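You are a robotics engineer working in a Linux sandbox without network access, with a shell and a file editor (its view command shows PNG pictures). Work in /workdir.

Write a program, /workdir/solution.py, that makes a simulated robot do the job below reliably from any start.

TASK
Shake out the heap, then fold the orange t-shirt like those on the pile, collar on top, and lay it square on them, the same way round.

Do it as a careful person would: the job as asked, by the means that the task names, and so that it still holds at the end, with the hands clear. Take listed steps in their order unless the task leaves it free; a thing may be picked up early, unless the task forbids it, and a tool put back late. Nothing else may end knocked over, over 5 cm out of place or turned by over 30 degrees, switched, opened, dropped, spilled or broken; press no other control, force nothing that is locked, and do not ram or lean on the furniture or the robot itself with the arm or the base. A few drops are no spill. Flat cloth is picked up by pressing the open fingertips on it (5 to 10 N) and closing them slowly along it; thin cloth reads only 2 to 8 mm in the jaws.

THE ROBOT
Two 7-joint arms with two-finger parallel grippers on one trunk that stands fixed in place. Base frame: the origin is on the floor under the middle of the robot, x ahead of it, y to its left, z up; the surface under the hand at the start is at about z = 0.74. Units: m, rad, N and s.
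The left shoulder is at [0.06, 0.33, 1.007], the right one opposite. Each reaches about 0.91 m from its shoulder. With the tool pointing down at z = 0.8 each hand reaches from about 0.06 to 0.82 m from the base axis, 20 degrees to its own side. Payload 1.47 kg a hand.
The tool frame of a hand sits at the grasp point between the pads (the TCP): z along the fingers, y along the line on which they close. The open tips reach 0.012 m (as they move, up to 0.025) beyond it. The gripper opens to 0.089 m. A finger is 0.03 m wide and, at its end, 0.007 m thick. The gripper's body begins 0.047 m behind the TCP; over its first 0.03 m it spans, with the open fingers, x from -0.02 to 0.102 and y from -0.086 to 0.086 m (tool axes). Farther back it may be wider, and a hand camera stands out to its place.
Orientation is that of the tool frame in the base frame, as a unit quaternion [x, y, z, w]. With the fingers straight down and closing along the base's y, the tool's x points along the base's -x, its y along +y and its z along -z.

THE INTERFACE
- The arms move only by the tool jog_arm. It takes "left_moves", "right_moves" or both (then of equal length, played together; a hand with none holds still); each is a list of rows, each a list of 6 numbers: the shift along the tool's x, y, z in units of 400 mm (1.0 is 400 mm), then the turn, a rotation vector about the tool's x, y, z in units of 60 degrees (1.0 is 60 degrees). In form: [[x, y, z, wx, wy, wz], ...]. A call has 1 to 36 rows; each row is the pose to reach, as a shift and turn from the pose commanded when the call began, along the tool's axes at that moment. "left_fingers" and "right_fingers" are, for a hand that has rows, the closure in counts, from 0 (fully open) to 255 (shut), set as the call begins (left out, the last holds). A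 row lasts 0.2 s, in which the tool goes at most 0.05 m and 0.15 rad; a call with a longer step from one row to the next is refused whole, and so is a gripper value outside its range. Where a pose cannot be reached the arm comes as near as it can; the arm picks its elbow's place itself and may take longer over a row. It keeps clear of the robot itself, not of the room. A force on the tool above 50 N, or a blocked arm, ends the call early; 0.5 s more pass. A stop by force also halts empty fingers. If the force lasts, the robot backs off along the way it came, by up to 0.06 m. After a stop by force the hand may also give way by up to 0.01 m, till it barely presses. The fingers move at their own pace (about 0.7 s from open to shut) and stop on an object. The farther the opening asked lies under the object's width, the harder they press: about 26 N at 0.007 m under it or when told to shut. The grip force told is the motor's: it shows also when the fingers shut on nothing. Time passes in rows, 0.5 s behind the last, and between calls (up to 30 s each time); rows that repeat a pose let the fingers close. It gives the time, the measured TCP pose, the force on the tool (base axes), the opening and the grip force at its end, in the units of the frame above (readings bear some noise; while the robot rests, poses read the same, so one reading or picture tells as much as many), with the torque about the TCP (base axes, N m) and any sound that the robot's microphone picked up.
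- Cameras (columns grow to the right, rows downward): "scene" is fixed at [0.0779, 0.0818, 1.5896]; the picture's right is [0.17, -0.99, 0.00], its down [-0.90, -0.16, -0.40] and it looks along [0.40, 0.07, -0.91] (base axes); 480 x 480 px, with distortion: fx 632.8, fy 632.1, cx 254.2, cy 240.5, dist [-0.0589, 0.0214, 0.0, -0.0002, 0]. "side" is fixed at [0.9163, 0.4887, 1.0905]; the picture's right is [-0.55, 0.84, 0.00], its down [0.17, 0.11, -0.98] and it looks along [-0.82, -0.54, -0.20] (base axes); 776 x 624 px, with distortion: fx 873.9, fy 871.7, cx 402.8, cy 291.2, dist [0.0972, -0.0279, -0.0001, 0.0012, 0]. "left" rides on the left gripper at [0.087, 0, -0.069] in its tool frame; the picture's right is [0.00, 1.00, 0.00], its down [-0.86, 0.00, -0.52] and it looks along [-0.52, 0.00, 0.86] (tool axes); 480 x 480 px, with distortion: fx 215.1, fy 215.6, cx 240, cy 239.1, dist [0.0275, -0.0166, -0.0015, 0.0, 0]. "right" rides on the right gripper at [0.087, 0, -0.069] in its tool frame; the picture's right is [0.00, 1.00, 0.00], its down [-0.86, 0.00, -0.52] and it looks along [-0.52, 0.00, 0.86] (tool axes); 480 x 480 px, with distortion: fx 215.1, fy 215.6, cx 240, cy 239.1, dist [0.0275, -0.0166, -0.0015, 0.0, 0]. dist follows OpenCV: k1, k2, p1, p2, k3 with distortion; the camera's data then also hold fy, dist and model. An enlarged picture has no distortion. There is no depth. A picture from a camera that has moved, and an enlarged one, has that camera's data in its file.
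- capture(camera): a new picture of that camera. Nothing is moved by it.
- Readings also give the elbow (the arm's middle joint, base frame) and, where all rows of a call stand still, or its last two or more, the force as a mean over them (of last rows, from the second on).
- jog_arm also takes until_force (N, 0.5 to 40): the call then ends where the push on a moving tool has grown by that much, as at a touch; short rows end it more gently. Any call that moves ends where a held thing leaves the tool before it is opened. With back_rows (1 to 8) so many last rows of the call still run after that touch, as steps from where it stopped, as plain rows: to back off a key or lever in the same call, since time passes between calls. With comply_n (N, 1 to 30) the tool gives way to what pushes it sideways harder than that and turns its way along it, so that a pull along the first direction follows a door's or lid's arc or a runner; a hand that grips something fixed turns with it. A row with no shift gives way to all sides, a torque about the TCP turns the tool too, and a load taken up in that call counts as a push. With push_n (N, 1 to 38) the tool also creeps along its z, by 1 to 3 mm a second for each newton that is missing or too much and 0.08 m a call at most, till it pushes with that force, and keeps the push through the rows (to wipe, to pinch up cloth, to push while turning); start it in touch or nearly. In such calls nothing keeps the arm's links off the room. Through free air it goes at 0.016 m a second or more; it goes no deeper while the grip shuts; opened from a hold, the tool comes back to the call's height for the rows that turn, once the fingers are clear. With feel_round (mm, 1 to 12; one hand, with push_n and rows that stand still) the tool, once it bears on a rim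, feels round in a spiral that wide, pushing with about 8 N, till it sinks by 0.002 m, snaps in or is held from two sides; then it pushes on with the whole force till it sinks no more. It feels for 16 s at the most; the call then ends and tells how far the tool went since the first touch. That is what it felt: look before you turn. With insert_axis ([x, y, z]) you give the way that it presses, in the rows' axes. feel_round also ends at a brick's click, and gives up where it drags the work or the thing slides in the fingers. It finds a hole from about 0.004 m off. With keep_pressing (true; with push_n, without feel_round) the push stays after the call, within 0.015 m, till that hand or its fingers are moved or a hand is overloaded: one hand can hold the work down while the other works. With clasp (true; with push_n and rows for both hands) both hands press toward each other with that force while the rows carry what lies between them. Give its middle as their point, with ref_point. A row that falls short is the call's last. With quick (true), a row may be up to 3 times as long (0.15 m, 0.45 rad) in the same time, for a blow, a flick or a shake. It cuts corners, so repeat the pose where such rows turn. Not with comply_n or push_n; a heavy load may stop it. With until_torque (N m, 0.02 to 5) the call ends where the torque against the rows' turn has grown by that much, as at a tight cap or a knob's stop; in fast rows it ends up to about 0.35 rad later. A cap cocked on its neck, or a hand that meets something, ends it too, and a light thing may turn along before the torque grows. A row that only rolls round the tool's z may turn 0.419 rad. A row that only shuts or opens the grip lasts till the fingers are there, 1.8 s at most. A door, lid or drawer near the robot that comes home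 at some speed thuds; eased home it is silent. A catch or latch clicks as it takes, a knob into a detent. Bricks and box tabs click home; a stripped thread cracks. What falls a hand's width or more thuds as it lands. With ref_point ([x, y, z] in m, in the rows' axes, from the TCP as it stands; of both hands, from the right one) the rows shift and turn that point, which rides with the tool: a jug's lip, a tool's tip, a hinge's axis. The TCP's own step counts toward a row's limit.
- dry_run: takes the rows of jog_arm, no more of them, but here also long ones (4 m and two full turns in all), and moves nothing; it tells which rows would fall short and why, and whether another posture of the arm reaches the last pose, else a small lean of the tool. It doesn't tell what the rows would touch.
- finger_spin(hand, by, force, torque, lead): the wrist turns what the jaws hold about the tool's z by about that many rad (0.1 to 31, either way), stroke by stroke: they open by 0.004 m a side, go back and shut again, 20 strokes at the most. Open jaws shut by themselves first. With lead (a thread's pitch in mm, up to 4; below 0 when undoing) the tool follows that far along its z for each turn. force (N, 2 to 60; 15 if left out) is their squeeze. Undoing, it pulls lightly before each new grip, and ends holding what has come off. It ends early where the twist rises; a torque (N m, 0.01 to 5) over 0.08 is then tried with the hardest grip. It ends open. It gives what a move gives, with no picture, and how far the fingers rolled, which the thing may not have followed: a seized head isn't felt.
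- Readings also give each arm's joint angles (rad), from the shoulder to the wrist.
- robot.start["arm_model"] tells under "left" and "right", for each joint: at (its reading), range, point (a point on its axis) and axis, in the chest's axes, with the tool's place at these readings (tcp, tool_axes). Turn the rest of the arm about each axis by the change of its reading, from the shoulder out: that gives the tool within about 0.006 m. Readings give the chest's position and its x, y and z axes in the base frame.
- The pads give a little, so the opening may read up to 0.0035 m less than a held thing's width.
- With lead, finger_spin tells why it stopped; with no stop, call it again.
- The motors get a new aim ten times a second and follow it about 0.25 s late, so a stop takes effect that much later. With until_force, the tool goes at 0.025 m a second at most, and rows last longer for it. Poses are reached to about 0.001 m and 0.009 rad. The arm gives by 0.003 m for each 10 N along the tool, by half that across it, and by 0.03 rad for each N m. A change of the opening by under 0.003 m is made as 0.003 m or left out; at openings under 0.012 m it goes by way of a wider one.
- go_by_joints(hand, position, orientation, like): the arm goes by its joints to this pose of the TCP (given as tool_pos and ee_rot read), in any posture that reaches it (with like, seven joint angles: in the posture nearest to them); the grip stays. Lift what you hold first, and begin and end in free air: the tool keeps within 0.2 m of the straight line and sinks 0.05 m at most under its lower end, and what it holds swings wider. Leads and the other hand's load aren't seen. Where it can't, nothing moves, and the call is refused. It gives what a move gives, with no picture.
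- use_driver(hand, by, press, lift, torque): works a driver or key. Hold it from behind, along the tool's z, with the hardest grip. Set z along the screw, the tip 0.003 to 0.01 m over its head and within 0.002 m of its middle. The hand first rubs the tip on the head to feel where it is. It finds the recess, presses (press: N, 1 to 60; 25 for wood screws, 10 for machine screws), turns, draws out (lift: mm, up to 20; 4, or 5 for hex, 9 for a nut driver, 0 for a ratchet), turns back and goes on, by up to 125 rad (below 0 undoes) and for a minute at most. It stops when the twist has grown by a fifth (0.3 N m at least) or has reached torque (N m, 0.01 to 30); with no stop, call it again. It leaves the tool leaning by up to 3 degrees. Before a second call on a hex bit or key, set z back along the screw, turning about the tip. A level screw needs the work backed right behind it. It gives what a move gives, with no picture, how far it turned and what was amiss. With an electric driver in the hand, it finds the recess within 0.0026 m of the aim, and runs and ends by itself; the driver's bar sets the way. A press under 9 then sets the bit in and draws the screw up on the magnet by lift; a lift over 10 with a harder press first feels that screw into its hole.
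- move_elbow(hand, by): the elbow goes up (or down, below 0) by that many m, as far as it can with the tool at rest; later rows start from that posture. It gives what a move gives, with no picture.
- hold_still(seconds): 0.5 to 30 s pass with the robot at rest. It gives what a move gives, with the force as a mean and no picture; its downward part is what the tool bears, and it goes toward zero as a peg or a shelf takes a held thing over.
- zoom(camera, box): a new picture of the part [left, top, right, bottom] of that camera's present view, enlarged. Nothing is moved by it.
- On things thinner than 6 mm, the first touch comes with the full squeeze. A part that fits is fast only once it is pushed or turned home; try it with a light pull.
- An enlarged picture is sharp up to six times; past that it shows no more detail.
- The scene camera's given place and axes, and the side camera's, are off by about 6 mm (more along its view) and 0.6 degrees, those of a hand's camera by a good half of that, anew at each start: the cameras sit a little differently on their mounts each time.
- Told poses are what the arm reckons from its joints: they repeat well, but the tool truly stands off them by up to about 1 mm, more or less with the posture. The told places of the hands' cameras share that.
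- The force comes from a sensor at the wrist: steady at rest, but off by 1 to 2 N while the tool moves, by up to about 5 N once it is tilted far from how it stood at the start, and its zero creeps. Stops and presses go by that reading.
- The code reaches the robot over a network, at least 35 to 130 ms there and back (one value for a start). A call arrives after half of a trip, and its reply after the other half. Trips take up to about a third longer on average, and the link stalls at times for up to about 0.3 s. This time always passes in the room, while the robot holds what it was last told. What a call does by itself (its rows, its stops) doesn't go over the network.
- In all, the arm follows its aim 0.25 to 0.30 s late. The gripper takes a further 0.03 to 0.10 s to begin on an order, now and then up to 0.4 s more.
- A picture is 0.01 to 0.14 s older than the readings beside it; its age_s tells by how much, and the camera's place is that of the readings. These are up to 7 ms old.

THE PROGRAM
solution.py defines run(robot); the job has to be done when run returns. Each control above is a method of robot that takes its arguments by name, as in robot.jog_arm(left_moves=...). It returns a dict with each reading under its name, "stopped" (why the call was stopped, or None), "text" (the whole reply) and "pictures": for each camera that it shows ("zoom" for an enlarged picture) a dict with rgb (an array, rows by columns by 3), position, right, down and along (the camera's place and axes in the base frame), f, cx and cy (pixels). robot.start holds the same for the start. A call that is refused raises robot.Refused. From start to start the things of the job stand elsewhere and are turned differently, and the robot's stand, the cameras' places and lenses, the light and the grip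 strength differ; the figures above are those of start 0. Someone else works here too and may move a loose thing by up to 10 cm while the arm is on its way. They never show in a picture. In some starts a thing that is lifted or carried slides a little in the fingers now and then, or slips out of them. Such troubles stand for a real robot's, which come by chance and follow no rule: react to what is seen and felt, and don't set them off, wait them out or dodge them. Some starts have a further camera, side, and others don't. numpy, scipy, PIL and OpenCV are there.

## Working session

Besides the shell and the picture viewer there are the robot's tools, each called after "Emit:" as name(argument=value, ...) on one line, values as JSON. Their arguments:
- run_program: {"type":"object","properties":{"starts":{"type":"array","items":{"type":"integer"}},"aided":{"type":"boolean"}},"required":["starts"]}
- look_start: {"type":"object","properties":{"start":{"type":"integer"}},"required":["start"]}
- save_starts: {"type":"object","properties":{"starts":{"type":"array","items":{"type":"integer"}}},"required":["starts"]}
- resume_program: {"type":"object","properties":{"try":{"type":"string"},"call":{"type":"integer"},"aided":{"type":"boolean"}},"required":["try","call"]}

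Start 0 reads:
t: 0.0
left_tool_pos: [0.4202, 0.3327, 1.0231]
left_ee_rot: [0.0, 1.0, 0.0, 0.0]
left_force: [0.0, 0.0, 0.0]
left_moment: [0.0, 0.0, 0.0]
left_finger_gap: 0.0889
left_grip_force: 0.2
left_joint angles: [1.079, -0.67, -0.838, 2.244, -0.487, 1.405, -2.693]
left_elbow: [0.0211, 0.484, 1.2588]
right_tool_pos: [0.4622, -0.0235, 1.0553]
right_ee_rot: [0.001, 1.0, 0.0, 0.0]
right_force: [0.0, 0.0, 0.0]
right_moment: [0.0, 0.0, 0.0]
right_finger_gap: 0.0889
right_grip_force: 0.0
right_joint angles: [0.433, 0.093, 0.23, 1.681, -0.021, 1.372, -2.475]
right_elbow: [0.126, -0.2859, 1.2938]
chest position: [-0.0, -0.0001, 1.0071]
chest axes: [[1.0, -0.0002, 0.0], [0.0002, 1.0, 0.0], [0.0, 0.0, 1.0]]
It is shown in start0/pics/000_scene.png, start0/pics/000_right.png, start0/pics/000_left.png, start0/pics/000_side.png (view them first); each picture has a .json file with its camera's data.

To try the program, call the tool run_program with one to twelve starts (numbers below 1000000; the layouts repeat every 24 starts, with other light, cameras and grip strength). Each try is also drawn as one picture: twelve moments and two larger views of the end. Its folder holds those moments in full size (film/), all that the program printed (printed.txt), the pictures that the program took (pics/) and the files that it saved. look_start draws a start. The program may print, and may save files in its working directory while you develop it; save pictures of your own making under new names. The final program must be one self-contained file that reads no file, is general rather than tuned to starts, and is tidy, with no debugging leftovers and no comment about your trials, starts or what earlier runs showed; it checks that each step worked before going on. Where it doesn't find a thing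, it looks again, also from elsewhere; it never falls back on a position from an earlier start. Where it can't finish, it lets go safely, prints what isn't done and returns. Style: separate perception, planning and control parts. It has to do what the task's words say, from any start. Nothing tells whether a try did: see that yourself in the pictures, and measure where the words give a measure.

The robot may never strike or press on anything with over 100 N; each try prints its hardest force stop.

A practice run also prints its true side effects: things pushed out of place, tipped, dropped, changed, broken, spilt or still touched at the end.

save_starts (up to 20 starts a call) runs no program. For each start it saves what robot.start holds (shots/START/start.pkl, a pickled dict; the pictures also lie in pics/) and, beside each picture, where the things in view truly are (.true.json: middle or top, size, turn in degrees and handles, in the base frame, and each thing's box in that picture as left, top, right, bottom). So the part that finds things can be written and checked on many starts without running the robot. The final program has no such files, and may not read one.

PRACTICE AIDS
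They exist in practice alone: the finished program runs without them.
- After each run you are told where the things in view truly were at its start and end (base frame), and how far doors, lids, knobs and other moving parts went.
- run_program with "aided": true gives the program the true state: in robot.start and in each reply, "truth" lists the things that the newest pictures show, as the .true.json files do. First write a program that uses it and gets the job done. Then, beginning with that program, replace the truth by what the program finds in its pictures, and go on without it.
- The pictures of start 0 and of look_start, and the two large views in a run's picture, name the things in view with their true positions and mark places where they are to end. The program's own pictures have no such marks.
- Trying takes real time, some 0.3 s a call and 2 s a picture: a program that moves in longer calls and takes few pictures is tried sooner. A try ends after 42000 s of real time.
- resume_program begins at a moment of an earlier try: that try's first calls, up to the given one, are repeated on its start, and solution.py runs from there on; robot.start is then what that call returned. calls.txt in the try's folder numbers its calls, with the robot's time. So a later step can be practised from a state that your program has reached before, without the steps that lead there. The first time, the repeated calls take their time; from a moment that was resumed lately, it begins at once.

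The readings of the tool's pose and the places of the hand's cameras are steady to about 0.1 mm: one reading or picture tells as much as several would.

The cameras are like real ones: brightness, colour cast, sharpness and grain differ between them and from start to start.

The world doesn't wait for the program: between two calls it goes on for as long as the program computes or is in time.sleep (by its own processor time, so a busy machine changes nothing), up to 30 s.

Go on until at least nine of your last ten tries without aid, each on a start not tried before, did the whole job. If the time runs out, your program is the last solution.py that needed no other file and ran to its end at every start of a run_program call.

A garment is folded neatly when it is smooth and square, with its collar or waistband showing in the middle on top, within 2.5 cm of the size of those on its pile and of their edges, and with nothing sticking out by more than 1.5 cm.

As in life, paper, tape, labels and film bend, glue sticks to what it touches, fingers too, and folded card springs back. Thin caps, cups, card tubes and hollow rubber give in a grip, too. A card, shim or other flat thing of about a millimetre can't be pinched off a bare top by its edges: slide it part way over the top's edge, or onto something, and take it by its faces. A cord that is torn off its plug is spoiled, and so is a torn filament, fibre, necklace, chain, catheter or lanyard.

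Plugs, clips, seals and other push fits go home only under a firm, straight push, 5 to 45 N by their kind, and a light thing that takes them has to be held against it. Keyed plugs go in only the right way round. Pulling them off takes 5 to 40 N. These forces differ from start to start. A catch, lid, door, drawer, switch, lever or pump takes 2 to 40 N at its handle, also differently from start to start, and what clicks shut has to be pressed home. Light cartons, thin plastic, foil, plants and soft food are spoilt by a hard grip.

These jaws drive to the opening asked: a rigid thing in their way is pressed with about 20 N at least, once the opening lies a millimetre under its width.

```bash
cd /workdir; ls -laR . | head -50; nproc; free -g; python3 -c "import sys, numpy, scipy, cv2, PIL; print(sys.version, numpy.__version__, scipy.__version__, cv2.__version__, PIL.__version__)"; for f in start0/pics/*.json; do echo $f; cat $f; echo; done
```

```text
.:
total 16
drwxr-xr-x  4 agent agent 4096 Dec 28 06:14 .
drwxr-xr-x 22 root  root  4096 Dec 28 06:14 ..
drwxr-xr-x  2 agent agent 4096 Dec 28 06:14 pics
drwxr-xr-x  3 agent agent 4096 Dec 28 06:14 start0

./pics:
total 8
drwxr-xr-x 2 agent agent 4096 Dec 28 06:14 .
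drwxr-xr-x 4 agent agent 4096 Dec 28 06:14 ..

./start0:
total 12
drwxr-xr-x 3 agent agent 4096 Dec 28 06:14 .
drwxr-xr-x 4 agent agent 4096 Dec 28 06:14 ..
drwxr-xr-x 2 agent agent 4096 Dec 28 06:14 pics

./start0/pics:
total 1524
drwxr-xr-x 2 agent agent   4096 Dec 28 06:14 .
drwxr-xr-x 3 agent agent   4096 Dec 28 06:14 ..
-rw-r--r-- 1 agent agent    271 Jan  1  1970 000_left.json
-rw-r--r-- 1 agent agent 287605 Jan  1  1970 000_left.png
-rw-r--r-- 1 agent agent    272 Jan  1  1970 000_right.json
-rw-r--r-- 1 agent agent 307099 Jan  1  1970 000_right.png
-rw-r--r-- 1 agent agent    274 Jan  1  1970 000_scene.json
-rw-r--r-- 1 agent agent 265265 Jan  1  1970 000_scene.png
-rw-r--r-- 1 agent agent    275 Jan  1  1970 000_side.json
-rw-r--r-- 1 agent agent 669127 Jan  1  1970 000_side.png
2
               total        used        free      shared  buff/cache   available
Mem:               3           0           3           0           0           3
Swap:              0           0           0
3.13.15 (main, Aug  5 2026, 12:25:43) [GCC 15.3.0] 2.3.5 1.16.1 4.12.0 12.3.0
start0/pics/000_left.json
{"position": [0.334, 0.3324, 1.0917], "right": [0.002, 1.0, -0.0005], "down": [0.8563, -0.0015, 0.5164], "along": [0.5164, -0.0014, -0.8563], "f": 215.1, "cx": 240.0, "cy": 239.1, "fy": 215.6, "dist": [0.0275, -0.0166, -0.0015, 0.0, 0], "model": "radial", "age_s": 0.033}
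start0/pics/000_right.json
{"position": [0.3749, -0.023, 1.124], "right": [0.0033, 1.0, -0.0003], "down": [0.8569, -0.0027, 0.5156], "along": [0.5156, -0.0019, -0.8569], "f": 215.1, "cx": 240.0, "cy": 239.1, "fy": 215.6, "dist": [0.0275, -0.0166, -0.0015, 0.0, 0], "model": "radial", "age_s": 0.048}
start0/pics/000_scene.json
{"position": [0.0779, 0.0818, 1.5896], "right": [0.1717, -0.9852, 0.0], "down": [-0.9013, -0.1571, -0.4036], "along": [0.3976, 0.0693, -0.9149], "f": 632.8, "cx": 254.2, "cy": 240.5, "fy": 632.1, "dist": [-0.0589, 0.0214, 0.0, -0.0002, 0], "model": "radial", "age_s": 0.031}
start0/pics/000_side.json
{"position": [0.9163, 0.4887, 1.0905], "right": [-0.5462, 0.8376, 0.0], "down": [0.1668, 0.1088, -0.98], "along": [-0.8208, -0.5353, -0.1992], "f": 873.9, "cx": 402.8, "cy": 291.2, "fy": 871.7, "dist": [0.0972, -0.0279, -0.0001, 0.0012, 0], "model": "radial", "age_s": 0.025}
```

View /workdir/start0/pics/000_scene.png

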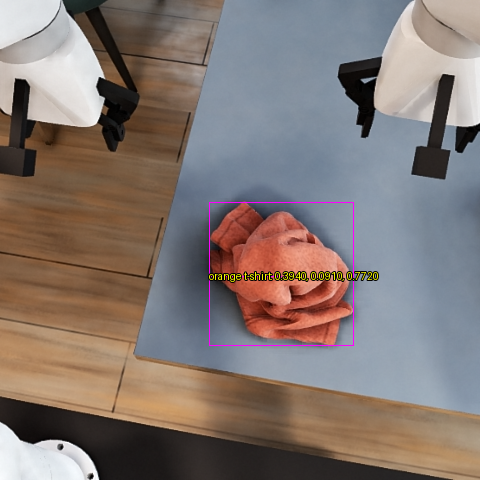

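View /workdir/start0/pics/000_side.png

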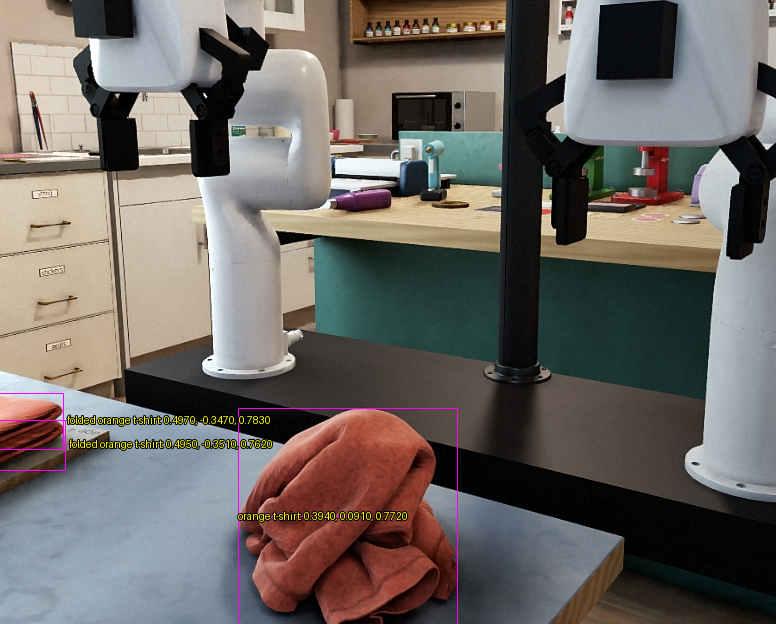

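View /workdir/start0/pics/000_left.png

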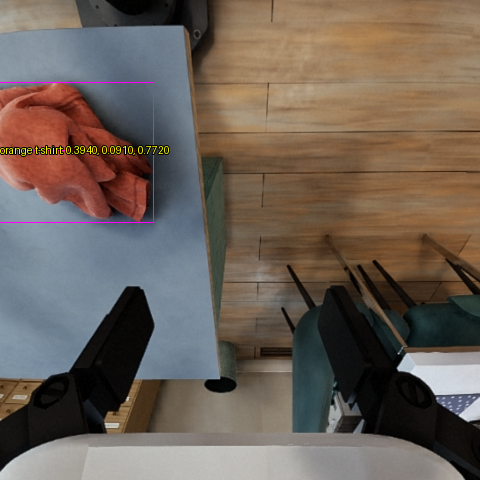

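View /workdir/start0/pics/000_right.png

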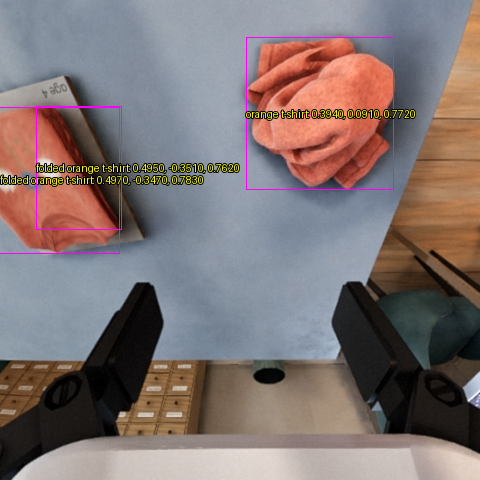

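Emit:
save_starts(starts=[0,1,2,3,4,5,6,7,8,9,10,11])

```text
shots/0: start.pkl, pics/000_scene.true.json, pics/000_right.true.json, pics/000_left.true.json, pics/000_side.true.json
shots/1: start.pkl, pics/000_scene.true.json, pics/000_right.true.json, pics/000_left.true.json, pics/000_side.true.json
shots/2: start.pkl, pics/000_scene.true.json, pics/000_right.true.json, pics/000_left.true.json, pics/000_side.true.json
shots/3: start.pkl, pics/000_scene.true.json, pics/000_right.true.json, pics/000_left.true.json, pics/000_side.true.json
shots/4: start.pkl, pics/000_scene.true.json, pics/000_right.true.json, pics/000_left.true.json, pics/000_side.true.json
shots/5: start.pkl, pics/000_scene.true.json, pics/000_right.true.json, pics/000_left.true.json, pics/000_side.true.json
shots/6: start.pkl, pics/000_scene.true.json, pics/000_right.true.json, pics/000_left.true.json, pics/000_side.true.json
shots/7: start.pkl, pics/000_scene.true.json, pics/000_right.true.json, pics/000_left.true.json, pics/000_side.true.json
shots/8: start.pkl, pics/000_scene.true.json, pics/000_right.true.json, pics/000_left.true.json, pics/000_side.true.json
shots/9: start.pkl, pics/000_scene.true.json, pics/000_right.true.json, pics/000_left.true.json, pics/000_side.true.json
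shots/10: start.pkl, pics/000_scene.true.json, pics/000_right.true.json, pics/000_left.true.json, pics/000_side.true.json
shots/11: start.pkl, pics/000_scene.true.json, pics/000_right.true.json, pics/000_left.true.json, pics/000_side.true.json
```

```bash
cd /workdir; ls -R shots/0; for f in shots/0/pics/*.true.json; do echo $f; cat $f; echo; done; python3 -c "
import pickle
d=pickle.load(open('shots/0/start.pkl','rb'))
for k,v in d.items():
    if k=='pictures':
        for c,p in v.items():
            print(c,{a:(b.shape if a=='rgb' else b) for a,b in p.items()})
    else: print(repr(k),v)
"
```

```text
shots/0:
pics
start.pkl

shots/0/pics:
000_left.json
000_left.png
000_left.true.json
000_right.json
000_right.png
000_right.true.json
000_scene.json
000_scene.png
000_scene.true.json
000_side.json
000_side.png
000_side.true.json
shots/0/pics/000_left.true.json
{"time_s": 0.0, "things": [{"name": "orange t-shirt", "centre": [0.394, 0.091, 0.772], "corners": [[0.501, 0.16, 0.748], [0.419, 0.197, 0.742], [0.31, 0.003, 0.743], [0.363, -0.018, 0.744]], "top_z": 0.851, "own_corners": [[0.414, 0.014, 0.741], [0.392, 0.084, 0.741], [0.482, 0.158, 0.741], [0.329, 0.023, 0.741]], "lies_open": 0.21, "neck": [0.401, 0.178, 0.745], "box": [-20, 82, 153, 222]}, {"name": "folded orange t-shirt", "centre": [0.497, -0.347, 0.783], "size": [0.189, 0.229, 0.021], "yaw": -79.0, "tilt": 0, "foot_top_z": [0.773, 0.793]}, {"name": "folded orange t-shirt", "centre": [0.495, -0.351, 0.762], "size": [0.189, 0.229, 0.021], "yaw": -80.0, "tilt": 0, "foot_top_z": [0.752, 0.773]}]}
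shots/0/pics/000_right.true.json
{"time_s": 0.0, "things": [{"name": "orange t-shirt", "centre": [0.394, 0.091, 0.772], "corners": [[0.501, 0.16, 0.748], [0.419, 0.197, 0.742], [0.31, 0.003, 0.743], [0.363, -0.018, 0.744]], "top_z": 0.851, "own_corners": [[0.414, 0.014, 0.741], [0.392, 0.084, 0.741], [0.482, 0.158, 0.741], [0.329, 0.023, 0.741]], "lies_open": 0.21, "neck": [0.401, 0.178, 0.745], "box": [246, 37, 393, 189]}, {"name": "folded orange t-shirt", "centre": [0.497, -0.347, 0.783], "size": [0.189, 0.229, 0.021], "yaw": -79.0, "tilt": 0, "foot_top_z": [0.773, 0.793], "box": [-21, 107, 119, 253]}, {"name": "folded orange t-shirt", "centre": [0.495, -0.351, 0.762], "size": [0.189, 0.229, 0.021], "yaw": -80.0, "tilt": 0, "foot_top_z": [0.752, 0.773], "box": [36, 106, 121, 229]}]}
shots/0/pics/000_scene.true.json
{"time_s": 0.0, "things": [{"name": "orange t-shirt", "centre": [0.394, 0.091, 0.772], "corners": [[0.501, 0.16, 0.748], [0.419, 0.197, 0.742], [0.31, 0.003, 0.743], [0.363, -0.018, 0.744]], "top_z": 0.851, "own_corners": [[0.414, 0.014, 0.741], [0.392, 0.084, 0.741], [0.482, 0.158, 0.741], [0.329, 0.023, 0.741]], "lies_open": 0.21, "neck": [0.401, 0.178, 0.745], "box": [209, 202, 353, 345]}, {"name": "folded orange t-shirt", "centre": [0.497, -0.347, 0.783], "size": [0.189, 0.229, 0.021], "yaw": -79.0, "tilt": 0, "foot_top_z": [0.773, 0.793]}, {"name": "folded orange t-shirt", "centre": [0.495, -0.351, 0.762], "size": [0.189, 0.229, 0.021], "yaw": -80.0, "tilt": 0, "foot_top_z": [0.752, 0.773]}]}
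shots/0/pics/000_side.true.json
{"time_s": 0.0, "things": [{"name": "orange t-shirt", "centre": [0.394, 0.091, 0.772], "corners": [[0.501, 0.16, 0.748], [0.419, 0.197, 0.742], [0.31, 0.003, 0.743], [0.363, -0.018, 0.744]], "top_z": 0.851, "own_corners": [[0.414, 0.014, 0.741], [0.392, 0.084, 0.741], [0.482, 0.158, 0.741], [0.329, 0.023, 0.741]], "lies_open": 0.21, "neck": [0.401, 0.178, 0.745], "box": [238, 408, 457, 626]}, {"name": "folded orange t-shirt", "centre": [0.497, -0.347, 0.783], "size": [0.189, 0.229, 0.021], "yaw": -79.0, "tilt": 0, "foot_top_z": [0.773, 0.793], "box": [-14, 393, 63, 449]}, {"name": "folded orange t-shirt", "centre": [0.495, -0.351, 0.762], "size": [0.189, 0.229, 0.021], "yaw": -80.0, "tilt": 0, "foot_top_z": [0.752, 0.773], "box": [-14, 420, 65, 470]}]}
'stopped' None
'text' t: 0.0
left_tool_pos: [0.4202, 0.3327, 1.0231]
left_ee_rot: [0.0, 1.0, 0.0, 0.0]
left_force: [0.0, 0.0, 0.0]
left_moment: [0.0, 0.0, 0.0]
left_finger_gap: 0.0889
left_grip_force: 0.2
left_joint angles: [1.079, -0.67, -0.838, 2.244, -0.487, 1.405, -2.693]
left_elbow: [0.0211, 0.484, 1.2588]
right_tool_pos: [0.4622, -0.0235, 1.0553]
right_ee_rot: [0.001, 1.0, 0.0, 0.0]
right_force: [0.0, 0.0, 0.0]
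right_moment: [0.0, 0.0, 0.0]
right_finger_gap: 0.0889
right_grip_force: 0.0
right_joint angles: [0.433, 0.093, 0.23, 1.681, -0.021, 1.372, -2.475]
right_elbow: [0.126, -0.2859, 1.2938]
chest position: [-0.0, -0.0001, 1.0071]
chest axes: [[1.0, -0.0002, 0.0], [0.0002, 1.0, 0.0], [0.0, 0.0, 1.0]]
't' 0.0
'left_tool_pos' [0.4202, 0.3327, 1.0231]
'left_ee_rot' [0.0, 1.0, 0.0, 0.0]
'left_force' [0.0, 0.0, 0.0]
'left_moment' [0.0, 0.0, 0.0]
'left_finger_gap' 0.0889
'left_grip_force' 0.2
'left_joint angles' [1.079, -0.67, -0.838, 2.244, -0.487, 1.405, -2.693]
'left_elbow' [0.0211, 0.484, 1.2588]
'right_tool_pos' [0.4622, -0.0235, 1.0553]
'right_ee_rot' [0.001, 1.0, 0.0, 0.0]
'right_force' [0.0, 0.0, 0.0]
'right_moment' [0.0, 0.0, 0.0]
'right_finger_gap' 0.0889
'right_grip_force' 0.0
'right_joint angles' [0.433, 0.093, 0.23, 1.681, -0.021, 1.372, -2.475]
'right_elbow' [0.126, -0.2859, 1.2938]
'chest position' [-0.0, -0.0001, 1.0071]
'chest axes' [[1.0, -0.0002, 0.0], [0.0002, 1.0, 0.0], [0.0, 0.0, 1.0]]
scene {'position': array([0.0779, 0.0818, 1.5896]), 'right': array([ 0.1717, -0.9852,  0.    ]), 'down': array([-0.9013, -0.1571, -0.4036]), 'along': array([ 0.3976,  0.0693, -0.9149]), 'f': 632.8, 'cx': 254.2, 'cy': 240.5, 'fy': 632.1, 'dist': array([-0.0589,  0.0214,  0.    , -0.0002,  0.    ]), 'model': 'radial', 'age_s': 0.031, 'rgb': (480, 480, 3)}
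right {'position': array([ 0.3749, -0.023 ,  1.124 ]), 'right': array([ 3.3e-03,  1.0e+00, -3.0e-04]), 'down': array([ 0.8569, -0.0027,  0.5156]), 'along': array([ 0.5156, -0.0019, -0.8569]), 'f': 215.1, 'cx': 240.0, 'cy': 239.1, 'fy': 215.6, 'dist': array([ 0.0275, -0.0166, -0.0015,  0.    ,  0.    ]), 'model': 'radial', 'age_s': 0.048, 'rgb': (480, 480, 3)}
left {'position': array([0.334 , 0.3324, 1.0917]), 'right': array([ 2.e-03,  1.e+00, -5.e-04]), 'down': array([ 0.8563, -0.0015,  0.5164]), 'along': array([ 0.5164, -0.0014, -0.8563]), 'f': 215.1, 'cx': 240.0, 'cy': 239.1, 'fy': 215.6, 'dist': array([ 0.0275, -0.0166, -0.0015,  0.    ,  0.    ]), 'model': 'radial', 'age_s': 0.033, 'rgb': (480, 480, 3)}
side {'position': array([0.9163, 0.4887, 1.0905]), 'right': array([-0.5462,  0.8376,  0.    ]), 'down': array([ 0.1668,  0.1088, -0.98  ]), 'along': array([-0.8208, -0.5353, -0.1992]), 'f': 873.9, 'cx': 402.8, 'cy': 291.2, 'fy': 871.7, 'dist': array([ 0.0972, -0.0279, -0.0001,  0.0012,  0.    ]), 'model': 'radial', 'age_s': 0.025, 'rgb': (624, 776, 3)}
'arm_model' {'left': {'at': [1.07792, -0.66968, -0.83723, 2.24467, -0.4866, 1.40551, -2.69269], 'range': [[-3.05433, 3.05433], [-2.02458, 2.05949], [-3.05433, 3.05433], [-0.05236, 3.15905], [-3.05433, 3.05433], [-1.65806, 3.10669], [-3.05433, 3.05433]], 'point': [[0.06, 0.33, 0.0], [0.06, 0.33, 0.0], [-0.0261, 0.4902, 0.2297], [0.0213, 0.4844, 0.2515], [0.3516, 0.3656, 0.2628], [0.3516, 0.3656, 0.2628], [0.4201, 0.3327, 0.1658]], 'axis': [[0.0, 0.0, -1.0], [0.8809, 0.4732, 0.0], [0.2938, -0.5468, -0.784], [0.3142, 0.8299, -0.4611], [-0.8887, 0.4279, 0.1645], [0.4338, 0.901, 0.0002], [-0.0002, -0.0001, 1.0]], 'slides': [False, False, False, False, False, False, False], 'tcp': [0.4201, 0.3327, 0.016], 'tool_axes': [[-1.0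, -0.0002, -0.0002], [-0.0002, 1.0, 0.0001], [0.0002, 0.0001, -1.0]]}, 'right': {'at': [0.43284, 0.09303, 0.23056, 1.68023, -0.02112, 1.37148, -2.47418], 'range': [[-3.05433, 3.05433], [-2.02458, 2.05949], [-3.05433, 3.05433], [-0.05236, 3.15905], [-3.05433, 3.05433], [-1.65806, 3.10669], [-3.05433, 3.05433]], 'point': [[0.06, -0.33, 0.0], [0.06, -0.33, 0.0], [0.0847, -0.3186, 0.2917], [0.1259, -0.2864, 0.287], [0.4028, -0.0706, 0.2949], [0.4028, -0.0706, 0.2949], [0.4624, -0.0236, 0.1979]], 'axis': [[0.0, 0.0, 1.0], [-0.4194, 0.9078, 0.0], [0.0843, 0.0389, 0.9957], [-0.6149, 0.7883, 0.0212], [0.7702, 0.6061, -0.1985], [-0.6183, 0.7859, 0.0005], [-0.0007, 0.0001, -1.0]], 'slides': [False, False, False, False, False, False, False], 'tcp': [0.4623, -0.0236, 0.0481], 'tool_axes': [[-1.0, 0.0008, 0.0007], [0.0008, 1.0, 0.0001], [-0.0007, 0.0001, -1.0]]}}
```

Emit:
save_starts(starts=[12,13,14,15,16,17,18,19,20,21,22,23])

```text
shots/12: start.pkl, pics/000_scene.true.json, pics/000_right.true.json, pics/000_left.true.json, pics/000_side.true.json
shots/13: start.pkl, pics/000_scene.true.json, pics/000_right.true.json, pics/000_left.true.json, pics/000_side.true.json
shots/14: start.pkl, pics/000_scene.true.json, pics/000_right.true.json, pics/000_left.true.json, pics/000_side.true.json
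shots/15: start.pkl, pics/000_scene.true.json, pics/000_right.true.json, pics/000_left.true.json, pics/000_side.true.json
shots/16: start.pkl, pics/000_scene.true.json, pics/000_right.true.json, pics/000_left.true.json, pics/000_side.true.json
shots/17: start.pkl, pics/000_scene.true.json, pics/000_right.true.json, pics/000_left.true.json, pics/000_side.true.json
shots/18: start.pkl, pics/000_scene.true.json, pics/000_right.true.json, pics/000_left.true.json, pics/000_side.true.json
shots/19: start.pkl, pics/000_scene.true.json, pics/000_right.true.json, pics/000_left.true.json, pics/000_side.true.json
shots/20: start.pkl, pics/000_scene.true.json, pics/000_right.true.json, pics/000_left.true.json, pics/000_side.true.json
shots/21: start.pkl, pics/000_scene.true.json, pics/000_right.true.json, pics/000_left.true.json, pics/000_side.true.json
shots/22: start.pkl, pics/000_scene.true.json, pics/000_right.true.json, pics/000_left.true.json, pics/000_side.true.json
shots/23: start.pkl, pics/000_scene.true.json, pics/000_right.true.json, pics/000_left.true.json, pics/000_side.true.json
```

```bash
cd /workdir; mkdir -p dev view; cat > dev/sheet.py <<'E'
import pickle,json,glob,numpy as np,cv2,sys
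rows=[]
for s in range(24):
    d=pickle.load(open(f'shots/{s}/start.pkl','rb'))
    t=json.load(open(f'shots/{s}/pics/000_scene.true.json'))['things']
    print(s,'L',d['left_tool_pos'],'R',d['right_tool_pos'],list(d['pictures']), d['chest position'], d['arm_model']['left']['point'][0])
    p=d['pictures']['scene']; print('   scene',p['position'],p['along'],p['f'],p['rgb'].shape, 'hand f',d['pictures']['left']['f'],d['pictures']['left']['rgb'].shape)
    for x in t: print('    ',x['name'],x['centre'],x.get('size'),x.get('yaw'),x.get('foot_top_z'),x.get('top_z'),x.get('lies_open'))
    ims=[cv2.resize(d['pictures'][c]['rgb'],(320,320),interpolation=cv2.INTER_AREA) for c in ('scene','left','right')]
    im=np.hstack(ims).copy(); cv2.putText(im,str(s),(5,25),0,1,(255,255,0),2); rows.append(im)
for k in range(3):
    r=rows[k*8:k*8+8]
    cv2.imwrite(f'view/starts{k}.png',np.hstack([np.vstack(r[:4]),np.vstack(r[4:])])[...,::-1])
E
python3 dev/sheet.py
```

```text
0 L [0.4202, 0.3327, 1.0231] R [0.4622, -0.0235, 1.0553] ['scene', 'right', 'left', 'side'] [-0.0, -0.0001, 1.0071] [0.06, 0.33, 0.0]
   scene [0.0779 0.0818 1.5896] [ 0.3976  0.0693 -0.9149] 632.8 (480, 480, 3) hand f 215.1 (480, 480, 3)
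     orange t-shirt [0.394, 0.091, 0.772] None None None 0.851 0.21
     folded orange t-shirt [0.497, -0.347, 0.783] [0.189, 0.229, 0.021] -79.0 [0.773, 0.793] None None
     folded orange t-shirt [0.495, -0.351, 0.762] [0.189, 0.229, 0.021] -80.0 [0.752, 0.773] None None
1 L [0.4359, 0.1556, 1.017] R [0.3546, -0.1677, 1.0987] ['scene', 'right', 'left', 'side'] [0.0, -0.0001, 1.007] [0.06, 0.33, 0.0]
   scene [0.5768 0.1491 1.6308] [-0.1184 -0.3897 -0.9133] 632.8 (480, 480, 3) hand f 215.1 (480, 480, 3)
     orange t-shirt [0.583, -0.126, 0.772] None None None 0.851 0.2
2 L [0.4742, 0.1374, 1.0513] R [0.3982, -0.2352, 1.0886] ['scene', 'right', 'left', 'side'] [0.0001, 0.0, 1.007] [0.06, 0.33, 0.0]
   scene [ 0.6063 -0.1069  1.5932] [-0.3071 -0.0184 -0.9515] 632.8 (480, 480, 3) hand f 215.1 (480, 480, 3)
     orange t-shirt [0.481, -0.057, 0.772] None None None 0.851 0.21
     folded orange t-shirt [0.553, -0.487, 0.783] [0.189, 0.229, 0.021] -119.0 [0.773, 0.793] None None
     folded orange t-shirt [0.549, -0.488, 0.762] [0.189, 0.229, 0.021] -120.0 [0.752, 0.773] None None
     pile board [0.547, -0.486, 0.746] [0.22, 0.265, 0.012] -120.0 [0.74, 0.752] None None
3 L [0.3736, 0.116, 1.08] R [0.4184, -0.1974, 1.0861] ['scene', 'right', 'left', 'side'] [0.0002, 0.0, 1.0069] [0.06, 0.33, 0.0]
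   scene [ 0.6342 -0.0806  1.5575] [-0.4156  0.0594 -0.9076] 632.8 (480, 480, 3) hand f 215.1 (480, 480, 3)
     orange t-shirt [0.5, -0.076, 0.772] None None None 0.851 0.2
4 L [0.4439, 0.13, 1.0172] R [0.4221, -0.1905, 1.0597] ['scene', 'right', 'left', 'side'] [0.0001, 0.0, 1.007] [0.06, 0.33, 0.0]
   scene [ 0.1327 -0.0219  1.6095] [ 0.2325 -0.0163 -0.9725] 632.8 (480, 480, 3) hand f 215.1 (480, 480, 3)
     orange t-shirt [0.378, -0.086, 0.772] None None None 0.851 0.2
     folded orange t-shirt [0.415, -0.535, 0.783] [0.189, 0.229, 0.021] -74.0 [0.773, 0.793] None None
5 L [0.3954, 0.2403, 1.0626] R [0.3861, -0.0677, 1.0562] ['scene', 'right', 'left', 'side'] [-0.0001, -0.0002, 1.0072] [0.06, 0.33, 0.0]
   scene [0.6836 0.0611 1.5921] [-0.3173  0.0249 -0.948 ] 632.8 (480, 480, 3) hand f 215.1 (480, 480, 3)
     orange t-shirt [0.634, 0.09, 0.772] None None None 0.851 0.21
6 L [0.4401, 0.1425, 1.0502] R [0.417, -0.2009, 1.0218] ['scene', 'right', 'left', 'side'] [-0.0, -0.0002, 1.007] [0.06, 0.33, 0.0]
   scene [0.6392 0.0756 1.5722] [-0.275  -0.1869 -0.9431] 632.8 (480, 480, 3) hand f 215.1 (480, 480, 3)
     orange t-shirt [0.545, -0.043, 0.772] None None None 0.851 0.2
     folded orange t-shirt [0.578, -0.485, 0.783] [0.189, 0.229, 0.021] -92.0 [0.773, 0.793] None None
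     folded orange t-shirt [0.575, -0.488, 0.762] [0.189, 0.229, 0.021] -94.0 [0.752, 0.773] None None
     pile board [0.572, -0.488, 0.746] [0.22, 0.265, 0.012] -93.0 [0.74, 0.752] None None
7 L [0.3626, 0.1481, 1.1052] R [0.4273, -0.1781, 1.0714] ['scene', 'right', 'left', 'side'] [-0.0001, 0.0002, 1.007] [0.06, 0.33, 0.0]
   scene [ 0.0263 -0.1086  1.5853] [ 0.4262  0.1073 -0.8982] 632.8 (480, 480, 3) hand f 215.1 (480, 480, 3)
     orange t-shirt [0.434, -0.052, 0.772] None None None 0.851 0.2
     folded orange t-shirt [0.435, -0.423, 0.783] [0.189, 0.229, 0.021] -100.0 [0.773, 0.793] None None
     folded orange t-shirt [0.432, -0.425, 0.762] [0.189, 0.229, 0.021] -101.0 [0.752, 0.773] None None
     pile board [0.429, -0.424, 0.746] [0.22, 0.265, 0.012] -100.0 [0.74, 0.752] None None
8 L [0.4356, 0.1567, 1.0234] R [0.3554, -0.1639, 1.092] ['scene', 'right', 'left', 'side'] [-0.0001, -0.0001, 1.007] [0.06, 0.33, 0.0]
   scene [0.5659 0.0141 1.5964] [-0.2889 -0.126  -0.949 ] 632.8 (480, 480, 3) hand f 215.1 (480, 480, 3)
     orange t-shirt [0.517, -0.058, 0.772] None None None 0.851 0.21
9 L [0.3934, 0.2433, 1.0969] R [0.4332, -0.1626, 1.068] ['scene', 'right', 'left', 'side'] [0.0, -0.0002, 1.007] [0.06, 0.33, 0.0]
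   scene [0.4402 0.1126 1.643 ] [-0.1944 -0.1497 -0.9694] 632.8 (480, 480, 3) hand f 215.1 (480, 480, 3)
     orange t-shirt [0.424, 0.049, 0.772] None None None 0.851 0.21
     folded orange t-shirt [0.494, -0.485, 0.783] [0.189, 0.229, 0.021] -93.0 [0.773, 0.793] None None
10 L [0.3759, 0.1094, 1.0883] R [0.412, -0.2111, 1.0771] ['scene', 'right', 'left', 'side'] [0.0, -0.0002, 1.0068] [0.06, 0.33, 0.0]
   scene [ 0.6673 -0.0875  1.5942] [-0.3446  0.0426 -0.9378] 632.8 (480, 480, 3) hand f 215.1 (480, 480, 3)
     orange t-shirt [0.605, -0.088, 0.772] None None None 0.851 0.21
     folded orange t-shirt [0.565, -0.483, 0.783] [0.189, 0.229, 0.021] -73.0 [0.773, 0.793] None None
     folded orange t-shirt [0.563, -0.486, 0.762] [0.189, 0.229, 0.021] -74.0 [0.752, 0.773] None None
11 L [0.3745, 0.1147, 1.0937] R [0.4273, -0.1777, 1.0263] ['scene', 'right', 'left', 'side'] [-0.0001, 0.0, 1.0072] [0.06, 0.33, 0.0]
   scene [ 0.6853 -0.1759  1.5637] [-0.3708  0.2722 -0.888 ] 632.8 (480, 480, 3) hand f 215.1 (480, 480, 3)
     orange t-shirt [0.598, 0.012, 0.772] None None None 0.851 0.2
     folded orange t-shirt [0.651, -0.478, 0.783] [0.189, 0.229, 0.021] -107.0 [0.773, 0.793] None None
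12 L [0.4808, 0.0993, 1.0123] R [0.3693, -0.2784, 1.0768] ['scene', 'right', 'left', 'side'] [-0.0, 0.0001, 1.0069] [0.06, 0.33, 0.0]
   scene [ 0.4829 -0.081   1.6242] [-0.1713  0.0546 -0.9837] 632.8 (480, 480, 3) hand f 215.1 (480, 480, 3)
     orange t-shirt [0.547, -0.048, 0.772] None None None 0.851 0.2
     folded orange t-shirt [0.524, -0.505, 0.783] [0.189, 0.229, 0.021] -117.0 [0.773, 0.793] None None
     folded orange t-shirt [0.521, -0.507, 0.762] [0.189, 0.229, 0.021] -118.0 [0.752, 0.773] None None
     pile board [0.518, -0.505, 0.746] [0.22, 0.265, 0.012] -118.0 [0.74, 0.752] None None
13 L [0.4386, 0.1469, 1.0093] R [0.4082, -0.218, 1.0618] ['scene', 'right', 'left', 'side'] [-0.0001, -0.0002, 1.0071] [0.06, 0.33, 0.0]
   scene [ 0.5446 -0.0583  1.5959] [-0.2772  0.0668 -0.9585] 632.8 (480, 480, 3) hand f 215.1 (480, 480, 3)
     orange t-shirt [0.509, -0.079, 0.772] None None None 0.851 0.2
     folded orange t-shirt [0.551, -0.483, 0.783] [0.189, 0.229, 0.021] -114.0 [0.773, 0.793] None None
     folded orange t-shirt [0.547, -0.485, 0.762] [0.189, 0.229, 0.021] -115.0 [0.752, 0.773] None None
     pile board [0.544, -0.483, 0.746] [0.22, 0.265, 0.012] -114.0 [0.74, 0.752] None None
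14 L [0.4368, 0.1528, 1.0319] R [0.3983, -0.2356, 1.0935] ['scene', 'right', 'left', 'side'] [-0.0001, 0.0002, 1.0068] [0.06, 0.33, 0.0]
   scene [ 0.1406 -0.1034  1.6001] [ 0.3771  0.1477 -0.9143] 632.8 (480, 480, 3) hand f 215.1 (480, 480, 3)
     orange t-shirt [0.463, -0.087, 0.772] None None None 0.851 0.21
     folded orange t-shirt [0.509, -0.467, 0.783] [0.189, 0.229, 0.021] -107.0 [0.773, 0.793] None None
     folded orange t-shirt [0.505, -0.469, 0.762] [0.189, 0.229, 0.021] -108.0 [0.752, 0.773] None None
     pile board [0.503, -0.468, 0.746] [0.22, 0.265, 0.012] -108.0 [0.74, 0.752] None None
15 L [0.4049, 0.224, 1.0327] R [0.3715, -0.1227, 1.0805] ['scene', 'right', 'left', 'side'] [0.0001, 0.0, 1.0071] [0.06, 0.33, 0.0]
   scene [ 0.6896 -0.0135  1.5967] [-0.3418  0.0585 -0.938 ] 632.8 (480, 480, 3) hand f 215.1 (480, 480, 3)
     orange t-shirt [0.617, 0.073, 0.772] None None None 0.851 0.21
16 L [0.3936, 0.2433, 1.0464] R [0.4283, -0.1759, 1.0607] ['scene', 'right', 'left', 'side'] [0.0001, 0.0001, 1.007] [0.06, 0.33, 0.0]
   scene [ 0.3459 -0.1073  1.6351] [-0.0488  0.1903 -0.9805] 632.8 (480, 480, 3) hand f 215.1 (480, 480, 3)
     orange t-shirt [0.475, 0.053, 0.772] None None None 0.851 0.21
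     folded orange t-shirt [0.497, -0.404, 0.783] [0.189, 0.229, 0.021] -75.0 [0.773, 0.793] None None
     folded orange t-shirt [0.496, -0.408, 0.762] [0.189, 0.229, 0.021] -76.0 [0.752, 0.773] None None
     pile board [0.493, -0.408, 0.746] [0.22, 0.265, 0.012] -76.0 [0.74, 0.752] None None
17 L [0.4587, 0.0622, 0.9822] R [0.3409, -0.313, 1.1073] ['scene', 'right', 'left', 'side'] [0.0, 0.0001, 1.0071] [0.06, 0.33, 0.0]
   scene [ 0.6098 -0.0591  1.589 ] [-0.3548 -0.1545 -0.9221] 632.8 (480, 480, 3) hand f 215.1 (480, 480, 3)
     orange t-shirt [0.45, -0.111, 0.772] None None None 0.851 0.21
     folded orange t-shirt [0.493, -0.583, 0.783] [0.189, 0.229, 0.021] -96.0 [0.773, 0.793] None None
18 L [0.4561, 0.0776, 1.0231] R [0.3681, -0.2805, 1.0973] ['scene', 'right', 'left', 'side'] [-0.0001, 0.0, 1.0069] [0.06, 0.33, 0.0]
   scene [ 0.2858 -0.0364  1.6178] [ 0.1446 -0.1004 -0.9844] 632.8 (480, 480, 3) hand f 215.1 (480, 480, 3)
     orange t-shirt [0.406, -0.127, 0.772] None None None 0.851 0.21
     folded orange t-shirt [0.534, -0.53, 0.783] [0.189, 0.229, 0.021] -71.0 [0.773, 0.793] None None
19 L [0.4178, 0.4858, 1.0414] R [0.3855, 0.0694, 1.0952] ['scene', 'right', 'left', 'side'] [-0.0001, 0.0002, 1.0071] [0.06, 0.33, 0.0]
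   scene [0.6644 0.2655 1.6443] [-2.700e-01  8.000e-04 -9.629e-01] 547.5 (480, 480, 3) hand f 215.1 (480, 480, 3)
     orange t-shirt [0.601, 0.385, 0.772] None None None 0.851 0.2
     folded orange t-shirt [0.622, -0.086, 0.783] [0.189, 0.229, 0.021] -74.0 [0.773, 0.793] None None
     folded orange t-shirt [0.62, -0.09, 0.762] [0.189, 0.229, 0.021] -75.0 [0.752, 0.773] None None
     pile board [0.617, -0.09, 0.746] [0.22, 0.265, 0.012] -75.0 [0.74, 0.752] None None
20 L [0.3803, 0.0934, 1.1031] R [0.4113, -0.3109, 1.0418] ['scene', 'right', 'left', 'side'] [0.0001, 0.0, 1.007] [0.06, 0.33, 0.0]
   scene [ 0.1088 -0.0715  1.6259] [ 0.3422  0.0199 -0.9394] 632.8 (480, 480, 3) hand f 215.1 (480, 480, 3)
     orange t-shirt [0.396, -0.129, 0.772] None None None 0.851 0.2
     folded orange t-shirt [0.435, -0.588, 0.783] [0.189, 0.229, 0.021] -74.0 [0.773, 0.793] None None
     folded orange t-shirt [0.433, -0.592, 0.762] [0.189, 0.229, 0.021] -75.0 [0.752, 0.773] None None
     pile board [0.43, -0.592, 0.746] [0.22, 0.265, 0.012] -74.0 [0.74, 0.752] None None
21 L [0.3783, 0.1019, 1.1105] R [0.4411, -0.3056, 1.024] ['scene', 'right', 'left', 'side'] [-0.0001, -0.0001, 1.0069] [0.06, 0.33, 0.0]
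   scene [ 0.8264 -0.1176  1.9192] [-0.4011  0.0201 -0.9158] 632.8 (480, 480, 3) hand f 215.1 (480, 480, 3)
     orange t-shirt [0.475, -0.125, 0.772] None None None 0.851 0.2
     folded orange t-shirt [0.601, -0.629, 0.783] [0.189, 0.229, 0.021] -88.0 [0.773, 0.793] None None
     folded orange t-shirt [0.599, -0.632, 0.762] [0.189, 0.229, 0.021] -90.0 [0.752, 0.773] None None
22 L [0.3734, 0.1163, 1.0708] R [0.4038, -0.2263, 1.0352] ['scene', 'right', 'left', 'side'] [-0.0001, -0.0001, 1.0071] [0.06, 0.33, 0.0]
   scene [ 0.5974 -0.0121  1.6197] [-0.1821  0.0383 -0.9825] 632.8 (480, 480, 3) hand f 215.1 (480, 480, 3)
     orange t-shirt [0.623, -0.131, 0.772] None None None 0.851 0.2
     folded orange t-shirt [0.63, -0.511, 0.783] [0.189, 0.229, 0.021] -98.0 [0.773, 0.793] None None
23 L [0.3836, 0.0775, 1.0571] R [0.3719, -0.2749, 1.1021] ['scene', 'right', 'left', 'side'] [0.0001, 0.0001, 1.0069] [0.06, 0.33, 0.0]
   scene [0.1527 0.0464 1.6001] [ 0.2811 -0.1696 -0.9446] 632.8 (480, 480, 3) hand f 215.1 (480, 480, 3)
     orange t-shirt [0.379, -0.111, 0.772] None None None 0.851 0.21
     folded orange t-shirt [0.567, -0.474, 0.783] [0.189, 0.229, 0.021] -84.0 [0.773, 0.793] None None
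     folded orange t-shirt [0.564, -0.477, 0.762] [0.189, 0.229, 0.021] -85.0 [0.752, 0.773] None None
```

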